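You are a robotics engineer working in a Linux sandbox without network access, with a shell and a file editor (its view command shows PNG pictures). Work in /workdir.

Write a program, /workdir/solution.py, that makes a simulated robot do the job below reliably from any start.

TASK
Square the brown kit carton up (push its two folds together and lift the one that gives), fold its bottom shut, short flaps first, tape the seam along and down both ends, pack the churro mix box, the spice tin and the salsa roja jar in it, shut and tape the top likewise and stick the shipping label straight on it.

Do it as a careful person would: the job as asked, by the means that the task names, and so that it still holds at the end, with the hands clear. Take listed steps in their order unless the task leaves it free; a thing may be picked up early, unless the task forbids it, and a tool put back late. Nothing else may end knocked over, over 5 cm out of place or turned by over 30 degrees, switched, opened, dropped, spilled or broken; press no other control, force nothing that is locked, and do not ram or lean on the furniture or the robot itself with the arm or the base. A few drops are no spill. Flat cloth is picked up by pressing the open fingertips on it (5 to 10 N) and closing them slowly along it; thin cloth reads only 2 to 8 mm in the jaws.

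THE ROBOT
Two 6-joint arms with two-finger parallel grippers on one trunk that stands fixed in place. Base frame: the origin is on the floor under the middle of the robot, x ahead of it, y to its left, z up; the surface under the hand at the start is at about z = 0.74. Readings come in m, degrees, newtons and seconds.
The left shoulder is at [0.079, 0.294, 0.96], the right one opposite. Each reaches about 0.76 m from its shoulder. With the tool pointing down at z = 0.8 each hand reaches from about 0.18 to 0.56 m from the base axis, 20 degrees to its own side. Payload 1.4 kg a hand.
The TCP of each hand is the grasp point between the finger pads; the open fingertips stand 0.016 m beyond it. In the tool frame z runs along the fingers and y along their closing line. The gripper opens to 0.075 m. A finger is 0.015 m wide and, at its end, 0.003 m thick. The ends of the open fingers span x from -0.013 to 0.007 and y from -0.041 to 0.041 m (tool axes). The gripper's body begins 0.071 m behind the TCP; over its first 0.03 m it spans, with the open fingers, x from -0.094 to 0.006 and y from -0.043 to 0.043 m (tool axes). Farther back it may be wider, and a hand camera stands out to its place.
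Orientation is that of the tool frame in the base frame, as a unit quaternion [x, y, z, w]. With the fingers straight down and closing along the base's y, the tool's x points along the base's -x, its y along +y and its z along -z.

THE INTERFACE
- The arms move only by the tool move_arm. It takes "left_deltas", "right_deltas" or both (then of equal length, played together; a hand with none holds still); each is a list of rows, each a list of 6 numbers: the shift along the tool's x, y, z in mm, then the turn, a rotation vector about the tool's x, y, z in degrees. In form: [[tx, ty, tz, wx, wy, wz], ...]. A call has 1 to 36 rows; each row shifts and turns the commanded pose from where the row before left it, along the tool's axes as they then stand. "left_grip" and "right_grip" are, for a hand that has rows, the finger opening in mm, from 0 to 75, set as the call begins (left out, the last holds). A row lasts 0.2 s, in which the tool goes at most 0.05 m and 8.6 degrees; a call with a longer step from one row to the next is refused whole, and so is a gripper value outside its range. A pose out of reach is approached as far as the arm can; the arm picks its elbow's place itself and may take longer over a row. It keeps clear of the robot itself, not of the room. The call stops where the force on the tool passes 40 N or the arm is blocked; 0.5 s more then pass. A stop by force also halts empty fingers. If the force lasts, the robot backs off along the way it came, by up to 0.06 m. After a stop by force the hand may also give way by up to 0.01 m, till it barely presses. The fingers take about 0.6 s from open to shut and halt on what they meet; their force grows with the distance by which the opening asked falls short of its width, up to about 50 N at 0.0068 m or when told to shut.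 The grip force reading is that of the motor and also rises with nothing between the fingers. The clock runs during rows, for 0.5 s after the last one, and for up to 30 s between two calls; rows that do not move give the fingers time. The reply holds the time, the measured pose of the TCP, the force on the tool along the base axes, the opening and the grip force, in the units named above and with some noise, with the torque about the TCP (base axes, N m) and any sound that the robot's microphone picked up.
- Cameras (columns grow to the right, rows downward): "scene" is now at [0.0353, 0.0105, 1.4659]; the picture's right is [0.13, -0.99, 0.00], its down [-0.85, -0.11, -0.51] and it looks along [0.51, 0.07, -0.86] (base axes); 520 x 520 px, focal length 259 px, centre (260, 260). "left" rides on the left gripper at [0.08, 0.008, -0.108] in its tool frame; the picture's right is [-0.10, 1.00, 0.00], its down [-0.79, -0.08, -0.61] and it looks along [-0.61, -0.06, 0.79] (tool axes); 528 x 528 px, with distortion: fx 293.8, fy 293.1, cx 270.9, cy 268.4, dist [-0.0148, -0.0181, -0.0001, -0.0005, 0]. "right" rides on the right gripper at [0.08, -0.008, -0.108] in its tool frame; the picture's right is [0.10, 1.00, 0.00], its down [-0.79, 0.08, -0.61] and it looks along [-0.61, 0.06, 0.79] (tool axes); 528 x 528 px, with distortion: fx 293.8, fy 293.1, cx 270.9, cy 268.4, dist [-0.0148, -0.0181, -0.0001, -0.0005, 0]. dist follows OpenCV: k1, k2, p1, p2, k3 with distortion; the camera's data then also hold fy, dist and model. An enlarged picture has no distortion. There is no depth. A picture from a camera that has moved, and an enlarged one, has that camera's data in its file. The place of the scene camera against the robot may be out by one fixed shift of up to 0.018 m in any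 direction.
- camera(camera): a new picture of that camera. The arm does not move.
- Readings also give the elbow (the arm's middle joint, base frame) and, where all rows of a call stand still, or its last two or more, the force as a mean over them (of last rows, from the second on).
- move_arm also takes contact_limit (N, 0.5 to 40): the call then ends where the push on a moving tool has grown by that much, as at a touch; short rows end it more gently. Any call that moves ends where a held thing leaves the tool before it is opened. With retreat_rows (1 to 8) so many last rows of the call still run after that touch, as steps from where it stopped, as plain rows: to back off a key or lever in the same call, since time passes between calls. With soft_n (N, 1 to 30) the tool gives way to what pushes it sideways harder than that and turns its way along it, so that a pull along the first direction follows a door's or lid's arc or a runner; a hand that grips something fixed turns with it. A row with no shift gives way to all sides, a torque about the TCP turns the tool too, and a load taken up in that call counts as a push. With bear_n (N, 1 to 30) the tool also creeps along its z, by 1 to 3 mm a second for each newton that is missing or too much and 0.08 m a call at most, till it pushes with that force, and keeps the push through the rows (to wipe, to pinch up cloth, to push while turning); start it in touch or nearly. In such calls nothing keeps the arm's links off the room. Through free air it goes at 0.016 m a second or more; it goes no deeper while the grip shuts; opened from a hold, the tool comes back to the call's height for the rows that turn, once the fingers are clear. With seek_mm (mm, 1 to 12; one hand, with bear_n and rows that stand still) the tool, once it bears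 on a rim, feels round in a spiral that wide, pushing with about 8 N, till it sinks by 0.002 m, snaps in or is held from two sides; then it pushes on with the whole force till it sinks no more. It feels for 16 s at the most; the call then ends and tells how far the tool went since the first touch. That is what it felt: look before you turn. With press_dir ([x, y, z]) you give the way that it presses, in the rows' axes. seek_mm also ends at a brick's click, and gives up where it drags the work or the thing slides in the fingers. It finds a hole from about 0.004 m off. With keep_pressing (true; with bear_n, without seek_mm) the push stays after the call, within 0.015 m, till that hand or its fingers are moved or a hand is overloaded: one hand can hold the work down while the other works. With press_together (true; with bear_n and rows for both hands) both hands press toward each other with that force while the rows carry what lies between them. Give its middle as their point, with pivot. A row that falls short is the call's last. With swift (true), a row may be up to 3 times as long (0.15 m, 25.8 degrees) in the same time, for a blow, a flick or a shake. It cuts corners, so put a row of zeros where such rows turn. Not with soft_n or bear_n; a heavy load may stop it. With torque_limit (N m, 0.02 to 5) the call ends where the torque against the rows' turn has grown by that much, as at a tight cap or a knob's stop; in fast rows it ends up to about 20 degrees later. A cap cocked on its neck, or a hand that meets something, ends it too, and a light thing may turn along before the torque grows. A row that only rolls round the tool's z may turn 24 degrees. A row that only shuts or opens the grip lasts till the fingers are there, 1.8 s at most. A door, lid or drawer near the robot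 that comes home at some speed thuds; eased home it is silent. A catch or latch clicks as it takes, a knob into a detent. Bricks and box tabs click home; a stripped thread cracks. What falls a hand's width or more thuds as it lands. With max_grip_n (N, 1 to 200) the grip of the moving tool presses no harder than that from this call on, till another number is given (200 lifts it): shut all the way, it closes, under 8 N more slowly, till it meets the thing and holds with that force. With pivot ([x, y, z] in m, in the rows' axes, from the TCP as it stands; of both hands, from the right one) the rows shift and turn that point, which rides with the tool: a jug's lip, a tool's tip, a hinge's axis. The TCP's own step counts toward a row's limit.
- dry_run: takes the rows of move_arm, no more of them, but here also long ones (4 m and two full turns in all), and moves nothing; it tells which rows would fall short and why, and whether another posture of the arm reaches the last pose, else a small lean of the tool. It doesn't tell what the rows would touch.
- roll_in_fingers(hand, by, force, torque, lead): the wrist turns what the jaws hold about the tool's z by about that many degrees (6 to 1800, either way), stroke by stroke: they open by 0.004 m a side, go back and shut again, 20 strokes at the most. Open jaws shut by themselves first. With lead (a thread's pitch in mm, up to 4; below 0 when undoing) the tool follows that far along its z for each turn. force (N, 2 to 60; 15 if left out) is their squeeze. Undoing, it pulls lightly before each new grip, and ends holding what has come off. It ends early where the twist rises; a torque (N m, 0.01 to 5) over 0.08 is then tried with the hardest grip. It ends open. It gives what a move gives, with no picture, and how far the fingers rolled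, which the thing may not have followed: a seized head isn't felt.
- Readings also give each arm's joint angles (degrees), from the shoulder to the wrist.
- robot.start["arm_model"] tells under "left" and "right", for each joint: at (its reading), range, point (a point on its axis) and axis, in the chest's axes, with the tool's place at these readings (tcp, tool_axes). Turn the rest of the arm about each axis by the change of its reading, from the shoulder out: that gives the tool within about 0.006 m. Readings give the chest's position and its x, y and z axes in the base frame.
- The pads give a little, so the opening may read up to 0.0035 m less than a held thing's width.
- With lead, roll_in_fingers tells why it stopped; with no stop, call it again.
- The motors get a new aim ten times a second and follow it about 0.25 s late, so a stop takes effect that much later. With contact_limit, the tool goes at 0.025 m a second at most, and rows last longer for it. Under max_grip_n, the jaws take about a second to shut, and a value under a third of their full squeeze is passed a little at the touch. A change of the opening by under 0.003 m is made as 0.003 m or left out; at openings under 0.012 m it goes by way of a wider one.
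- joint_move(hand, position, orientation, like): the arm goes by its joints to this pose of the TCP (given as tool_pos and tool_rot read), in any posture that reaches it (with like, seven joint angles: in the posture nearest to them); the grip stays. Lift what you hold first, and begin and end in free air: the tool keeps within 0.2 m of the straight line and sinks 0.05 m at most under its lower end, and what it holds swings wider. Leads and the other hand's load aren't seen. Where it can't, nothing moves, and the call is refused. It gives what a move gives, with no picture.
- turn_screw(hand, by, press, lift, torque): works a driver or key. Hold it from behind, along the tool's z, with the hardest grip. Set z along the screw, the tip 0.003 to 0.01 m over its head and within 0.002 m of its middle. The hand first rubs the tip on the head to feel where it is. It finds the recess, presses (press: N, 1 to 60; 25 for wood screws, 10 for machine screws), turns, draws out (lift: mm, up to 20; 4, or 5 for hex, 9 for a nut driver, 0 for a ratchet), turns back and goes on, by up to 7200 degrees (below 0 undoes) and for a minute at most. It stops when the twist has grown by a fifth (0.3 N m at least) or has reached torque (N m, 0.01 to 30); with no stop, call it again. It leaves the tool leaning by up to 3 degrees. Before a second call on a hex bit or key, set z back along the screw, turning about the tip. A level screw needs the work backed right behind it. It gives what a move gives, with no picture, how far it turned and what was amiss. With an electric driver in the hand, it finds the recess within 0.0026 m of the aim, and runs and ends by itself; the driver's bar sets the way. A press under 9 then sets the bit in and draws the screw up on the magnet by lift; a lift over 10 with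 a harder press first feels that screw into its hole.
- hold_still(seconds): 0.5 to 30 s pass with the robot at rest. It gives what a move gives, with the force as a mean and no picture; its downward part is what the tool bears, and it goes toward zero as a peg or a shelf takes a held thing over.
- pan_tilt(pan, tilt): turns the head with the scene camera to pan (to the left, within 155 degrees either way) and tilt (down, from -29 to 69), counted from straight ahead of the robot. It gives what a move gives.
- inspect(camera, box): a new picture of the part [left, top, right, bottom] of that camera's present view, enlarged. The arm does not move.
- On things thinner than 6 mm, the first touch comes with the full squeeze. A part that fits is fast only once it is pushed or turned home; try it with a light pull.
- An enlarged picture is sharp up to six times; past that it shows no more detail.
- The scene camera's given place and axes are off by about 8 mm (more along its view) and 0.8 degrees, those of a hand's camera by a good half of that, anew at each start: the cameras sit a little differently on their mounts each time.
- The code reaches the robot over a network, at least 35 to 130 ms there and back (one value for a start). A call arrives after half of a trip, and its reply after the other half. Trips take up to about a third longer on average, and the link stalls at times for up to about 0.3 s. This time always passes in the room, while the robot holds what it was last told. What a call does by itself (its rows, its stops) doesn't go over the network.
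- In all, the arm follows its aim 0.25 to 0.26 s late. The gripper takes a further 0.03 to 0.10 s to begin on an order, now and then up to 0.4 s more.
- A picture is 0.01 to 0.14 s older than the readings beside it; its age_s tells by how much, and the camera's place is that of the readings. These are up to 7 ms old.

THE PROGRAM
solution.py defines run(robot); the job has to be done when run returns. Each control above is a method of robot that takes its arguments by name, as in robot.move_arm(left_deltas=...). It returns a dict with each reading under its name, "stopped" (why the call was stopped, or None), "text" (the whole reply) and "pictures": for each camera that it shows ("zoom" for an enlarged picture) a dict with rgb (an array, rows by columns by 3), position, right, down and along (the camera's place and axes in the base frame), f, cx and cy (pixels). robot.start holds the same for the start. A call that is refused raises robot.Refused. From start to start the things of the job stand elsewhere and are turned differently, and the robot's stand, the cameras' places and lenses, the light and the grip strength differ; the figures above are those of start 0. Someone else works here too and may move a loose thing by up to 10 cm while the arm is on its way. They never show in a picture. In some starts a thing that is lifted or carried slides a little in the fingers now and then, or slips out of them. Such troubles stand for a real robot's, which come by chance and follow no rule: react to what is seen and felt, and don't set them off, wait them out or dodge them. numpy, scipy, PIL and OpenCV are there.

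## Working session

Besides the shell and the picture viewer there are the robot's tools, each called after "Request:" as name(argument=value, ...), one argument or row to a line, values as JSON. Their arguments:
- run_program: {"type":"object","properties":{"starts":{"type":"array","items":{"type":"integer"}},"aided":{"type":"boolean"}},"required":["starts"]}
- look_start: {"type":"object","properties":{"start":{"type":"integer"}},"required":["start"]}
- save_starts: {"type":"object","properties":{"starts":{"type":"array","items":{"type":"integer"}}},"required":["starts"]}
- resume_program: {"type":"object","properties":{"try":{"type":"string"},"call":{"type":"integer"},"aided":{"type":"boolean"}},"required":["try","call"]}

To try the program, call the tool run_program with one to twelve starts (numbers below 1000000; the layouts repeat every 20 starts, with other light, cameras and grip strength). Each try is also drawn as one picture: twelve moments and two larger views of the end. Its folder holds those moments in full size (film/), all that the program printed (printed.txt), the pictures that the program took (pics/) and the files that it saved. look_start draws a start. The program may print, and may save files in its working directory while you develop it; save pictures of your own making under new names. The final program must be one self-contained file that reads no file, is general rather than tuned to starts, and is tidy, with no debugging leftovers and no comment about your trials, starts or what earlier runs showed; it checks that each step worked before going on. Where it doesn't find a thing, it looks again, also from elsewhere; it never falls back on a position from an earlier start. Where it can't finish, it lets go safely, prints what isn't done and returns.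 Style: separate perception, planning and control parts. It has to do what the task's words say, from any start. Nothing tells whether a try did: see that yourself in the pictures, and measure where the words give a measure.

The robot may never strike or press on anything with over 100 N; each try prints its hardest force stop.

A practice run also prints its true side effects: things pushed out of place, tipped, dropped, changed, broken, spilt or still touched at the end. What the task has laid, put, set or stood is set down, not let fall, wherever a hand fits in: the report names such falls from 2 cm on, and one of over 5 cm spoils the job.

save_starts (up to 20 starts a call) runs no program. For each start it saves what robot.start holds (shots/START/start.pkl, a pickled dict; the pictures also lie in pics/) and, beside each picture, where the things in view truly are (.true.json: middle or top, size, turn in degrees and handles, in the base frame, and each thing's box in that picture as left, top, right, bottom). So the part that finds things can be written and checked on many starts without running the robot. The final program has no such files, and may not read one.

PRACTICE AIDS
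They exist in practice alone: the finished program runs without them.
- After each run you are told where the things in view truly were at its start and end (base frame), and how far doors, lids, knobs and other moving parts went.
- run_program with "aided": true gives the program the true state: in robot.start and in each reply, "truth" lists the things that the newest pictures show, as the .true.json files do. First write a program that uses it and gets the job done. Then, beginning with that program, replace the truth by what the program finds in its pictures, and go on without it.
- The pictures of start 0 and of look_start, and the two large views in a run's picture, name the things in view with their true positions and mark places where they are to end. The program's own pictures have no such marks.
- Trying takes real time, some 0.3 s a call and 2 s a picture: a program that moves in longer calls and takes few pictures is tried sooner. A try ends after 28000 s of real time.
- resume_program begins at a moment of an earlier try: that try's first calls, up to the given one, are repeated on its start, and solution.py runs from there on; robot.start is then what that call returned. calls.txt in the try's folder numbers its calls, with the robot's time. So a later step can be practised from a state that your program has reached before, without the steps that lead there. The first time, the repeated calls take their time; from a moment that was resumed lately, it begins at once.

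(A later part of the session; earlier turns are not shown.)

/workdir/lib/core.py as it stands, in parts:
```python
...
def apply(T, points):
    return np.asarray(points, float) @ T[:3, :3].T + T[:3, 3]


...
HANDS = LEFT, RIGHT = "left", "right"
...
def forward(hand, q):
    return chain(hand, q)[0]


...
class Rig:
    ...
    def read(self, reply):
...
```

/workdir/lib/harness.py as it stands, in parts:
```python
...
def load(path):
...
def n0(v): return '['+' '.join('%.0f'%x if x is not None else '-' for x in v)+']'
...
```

View /workdir/m.png

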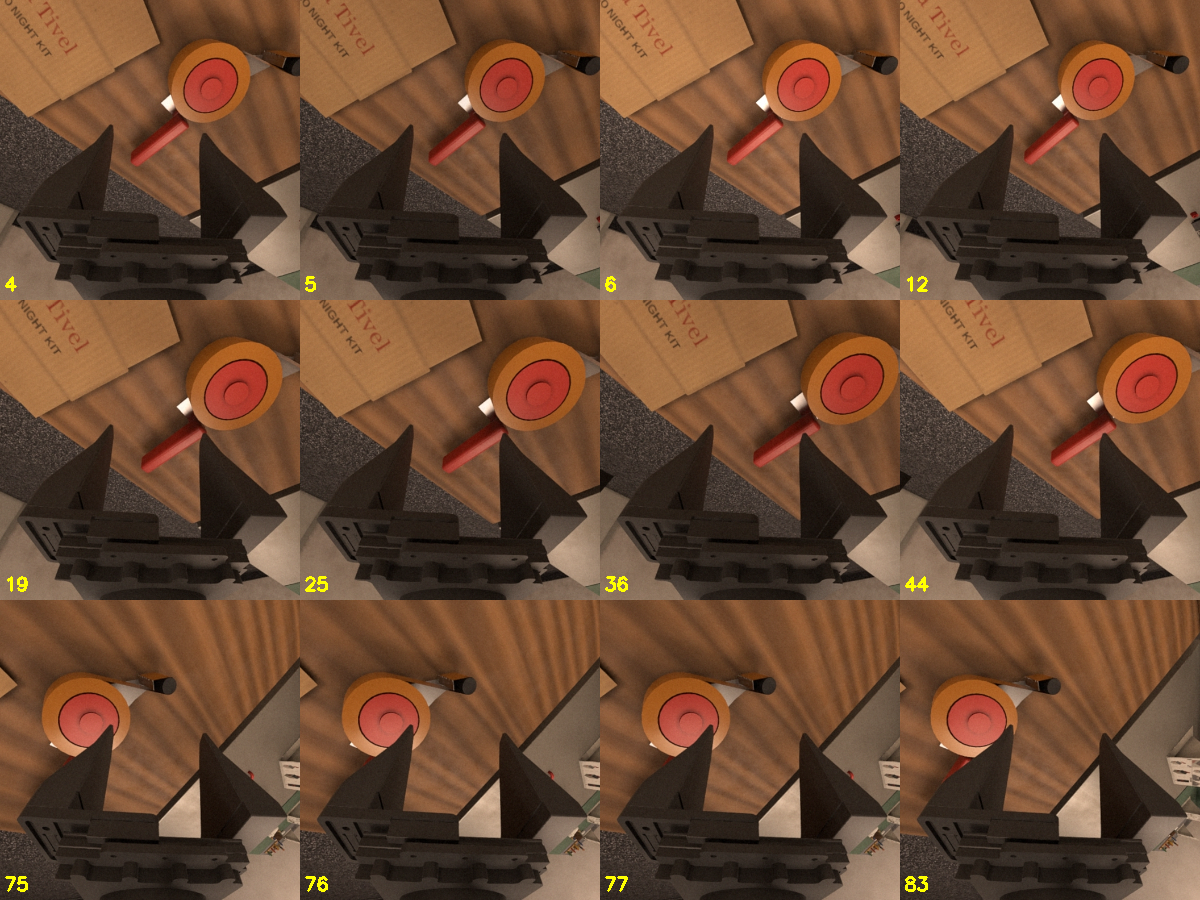

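```bash
cd /workdir; cat > /tmp/a.py <<'E'
import sys;sys.path.insert(0,'/workdir/lib')
from harness import *
A=[]
for d in sorted(glob.glob('runs/06[35]_start*')):
    try: job,_,_=pickle.load(open(d+'/ck_0.pkl','rb'))
    except Exception as e: continue
    cal=job.rig.calibration;L=open(d+'/log.txt').read();out={LEFT:[],RIGHT:[]}
    for p in sorted(glob.glob(d+'/view_*.pkl')):
        v,truth,names,state=pickle.load(open(p,'rb'))
        if v['camera']!='scene' and names[-1]=='take':
            h=v['camera'];n=int(p[-7:-4]);m=re.findall(r'\[%d \d+s\]  confirm (\w+) +(\w+) \[.*?\] \[(.*?)\]'%n,L)
            if m and m[-1][1]=='True':
                q=v['readings'][h];e=np.array(m[-1][2].split(),float)[:2]
                s=(apply(forward(h,q+cal.offsets[h]),[0,0,.06])-apply(forward(h,q),[0,0,.06]))*1e3
                s0=(forward(h,q+cal.offsets[h])[:3,3]-forward(h,q)[:3,3])*1e3
                out[h].append([*e,*s0]);A.append([*e,*s0[:2]])
    print(d[5:].ljust(12),*[f"{h[0]} off{np.round(cal.offsets[h],1)} err{n0(np.median(out[h],0)[:2])} tip{n0(np.median(out[h],0)[2:])}" for h in HANDS if out[h]])
A=np.array(A);print(np.corrcoef(A[:,0],A[:,2])[0,1],np.corrcoef(A[:,1],A[:,3])[0,1],A.std(0),(A[:,:2]-A[:,2:]).std(0),(A[:,:2]-A[:,2:]).mean(0))
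E
python /tmp/a.py
```

```text
063_start10  l off[0.4 0.3 0.5 0.9 1.1 0.5] err[-9 1] tip[-7 0 -4] r off[-0.3  0.8  1.2  2.3 -0.3  1. ] err[-20 -7] tip[-14 8 -13]
063_start13  l off[ 0.6 -0.3  0.4 -1.   0.4  6.1] err[2 -6] tip[3 -7 0] r off[-1.   0.4  0.2  1.6 -1.9  0.8] err[-12 -3] tip[-7 4 -3]
063_start20  l off[ 0.2  0.  -0.1 -2.5  0.3  1.2] err[10 -1] tip[10 -0 1] r off[ 0.  -0.3  0.  -1.3  0.1  0.2] err[5 -2] tip[4 -5 2]
063_start23  l off[-0.2  0.7  0.3  0.7 -1.3  3.5] err[-6 -8] tip[-7 2 -6] r off[-0.2  0.5  0.6  2.   1.4  0.1] err[-16 -7] tip[-13 2 -7]
063_start24  l off[-0.4  0.5  0.1  1.6 -1.  -2.3] err[-10 3] tip[-8 -4 -3] r off[-0.4 -0.   0.1 -0.3 -1.7  0.8] err[0 0] tip[2 1 0]
063_start31  l off[ 1.2  0.1  0.4 -1.1 -0.  -1.7] err[-6 -6] tip[-4 -8 -1] r off[ 0.3  1.2  1.   4.2 -1.1  1. ] err[1 -8] tip[-16 21 -18]
063_start32  l off[-0.6  0.9  0.4  2.5 -0.5 -1. ] err[-14 2] tip[-13 6 -9] r off[ 0.1 -0.2  0.1  0.8 -0.1 -1.4] err[-0 4] tip[-1 3 1]
063_start35  l off[-0.3  0.5  0.5  2.9  0.1 -1.6] err[-16 2] tip[-14 10 -5] r off[ 0.3  0.2  0.2  1.9 -0.3  0.7] err[-10 2] tip[-6 8 -3]
063_start38  l off[ 0.6  0.2 -0.3 -2.4  0.1  3. ] err[10 -6] tip[8 -6 -0] r off[ 0.5  0.7  0.4  0.9  0.1 -1.1] err[-10 -7] tip[-2 9 -8]
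063_start39  l off[ 0.1  0.2  0.1 -0.4  0.2 -0.3] err[-1 0] tip[0 0 -2] r off[ 0.5  0.   0.4 -0.5  0.2 -0.6] err[3 3] tip[2 3 -2]
063_start5   l off[-0.1  0.9 -0.2  1.1  0.5 -1. ] err[-4 4] tip[-4 4 -7] r off[-0.3 -0.2  0.2 -0.1  0.8  2.4] err[-8 -6] tip[-1 -5 0]
063_start6   l off[-0.6  0.4  0.1  0.5 -1.6 -1.4] err[-4 0] tip[-2 1 -4] r off[-1.   0.2 -0.1 -0.4 -3.5  1.2] err[0 2] tip[1 -0 1]
065_start19  l off[ 0.3 -0.1  0.1 -0.   0.4 -0.5] err[2 0] tip[-1 -1 0]
065_start21  l off[0.5 0.2 0.3 0.9 0.8 1.1] err[-7 -2] tip[-6 1 -2] r off[-0.4  0.3  0.3  2.4 -1.5 -0.9] err[-14 -3] tip[-7 10 -4]
065_start22  l off[-0.6  1.1  0.1  2.5 -1.1 -0.3] err[-12 0] tip[-12 5 -10] r off[-0.3  0.1  0.1 -0.   1.9  1.1] err[-4 -4] tip[-6 -5 -2]
065_start23  l off[-0.2  0.7  0.3  0.7 -1.4  3.5] err[-9 -5] tip[-6 -3 -5] r off[-0.2  0.5  0.6  2.   1.3  0.3] err[-14 -8] tip[-14 2 -7]
065_start28  l off[ 0.2  0.7  0.   0.  -0.1 -0.8] err[-3 -1] tip[-2 -1 -5] r off[ 0.   0.1  0.2  0.3 -1.4 -2.4] err[-1 1] tip[3 3 -3]
065_start31  l off[ 1.2  0.3  0.2 -1.2 -0.1 -1.7] err[-5 -6] tip[-3 -9 -2] r off[ 0.3  1.1  1.   4.2 -1.1  0.9] err[2 -32] tip[-16 18 -16]
065_start34  l off[ 0.2  0.7  0.3  2.6  2.5 -2.4] err[-11 8] tip[-14 10 -9] r off[ 0.7  0.1  0.2  0.5  0.3 -0.2] err[-0 4] tip[2 6 -2]
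065_start36  l off[-0.4  0.4  0.3  2.6 -0.6 -0.5] err[-13 1] tip[-13 -0 -2] r off[ 0.4 -0.4 -0.2  0.2 -1.2 -2.3] err[9 5] tip[4 4 4]
065_start37  l off[ 0.4  0.  -0.1 -0.5 -1.  -0.4] err[2 -5] tip[3 -5 1] r off[-0.3 -0.   0.1  1.1 -0.  -1.7] err[-6 -2] tip[-5 -0 -0]
065_start38  l off[ 0.7  0.2 -0.2 -2.5  0.1  3. ] err[10 -5] tip[8 -7 -0] r off[ 0.5  0.7  0.4  1.   0.2 -1. ] err[-10 -7] tip[-2 9 -8]
065_start5   l off[-0.2  0.9 -0.1  1.   0.4 -1.1] err[-3 2] tip[-4 5 -7] r off[-0.3 -0.2  0.2 -0.   0.8  2.4] err[5 -4] tip[-3 -2 0]
065_start7   l off[ 0.2  0.1  0.2  0.5  0.7 -3. ] err[-3 3] tip[-1 2 -1] r off[ 0.3  0.1 -0.1  0.5  0.4  1. ] err[0 3] tip[-1 2 -0]
0.7495603828507907 -0.06189233878604169 [7.824 5.81  6.605 5.707] [5.231 8.393] [-1.264 -3.104]
```

```bash
cd /workdir; wc -l src/*; cat /tmp/ed.py
```

```text
   121 src/00_geometry.py
   140 src/10_arm.py
   150 src/20_things.py
   303 src/30_vision.py
   196 src/35_find.py
   114 src/40_calibration.py
   173 src/50_room.py
   137 src/52_handling.py
   460 src/54_carton.py
   122 src/56_packing.py
    89 src/58_places.py
   320 src/60_rig.py
   277 src/70_bench.py
   102 src/75_roller.py
   671 src/80_job.py
    16 src/90_run.py
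  3391 total
def sub(path, old, new):
    path='/workdir/src/'+[f for f in __import__('os').listdir('/workdir/src') if f.startswith(path)][0]
    s=open(path).read(); assert s.count(old)==1,(path,old[:60],s.count(old)); open(path,'w').write(s.replace(old,new))
def cut(path, start, end, new):
    path='/workdir/src/'+[f for f in __import__('os').listdir('/workdir/src') if f.startswith(path)][0]
    s=open(path).read(); assert s.count(start)==1,(path,start,s.count(start)); a=s.index(start); b=s.index(end,a+1); open(path,'w').write(s[:a]+new+s[b:])
```

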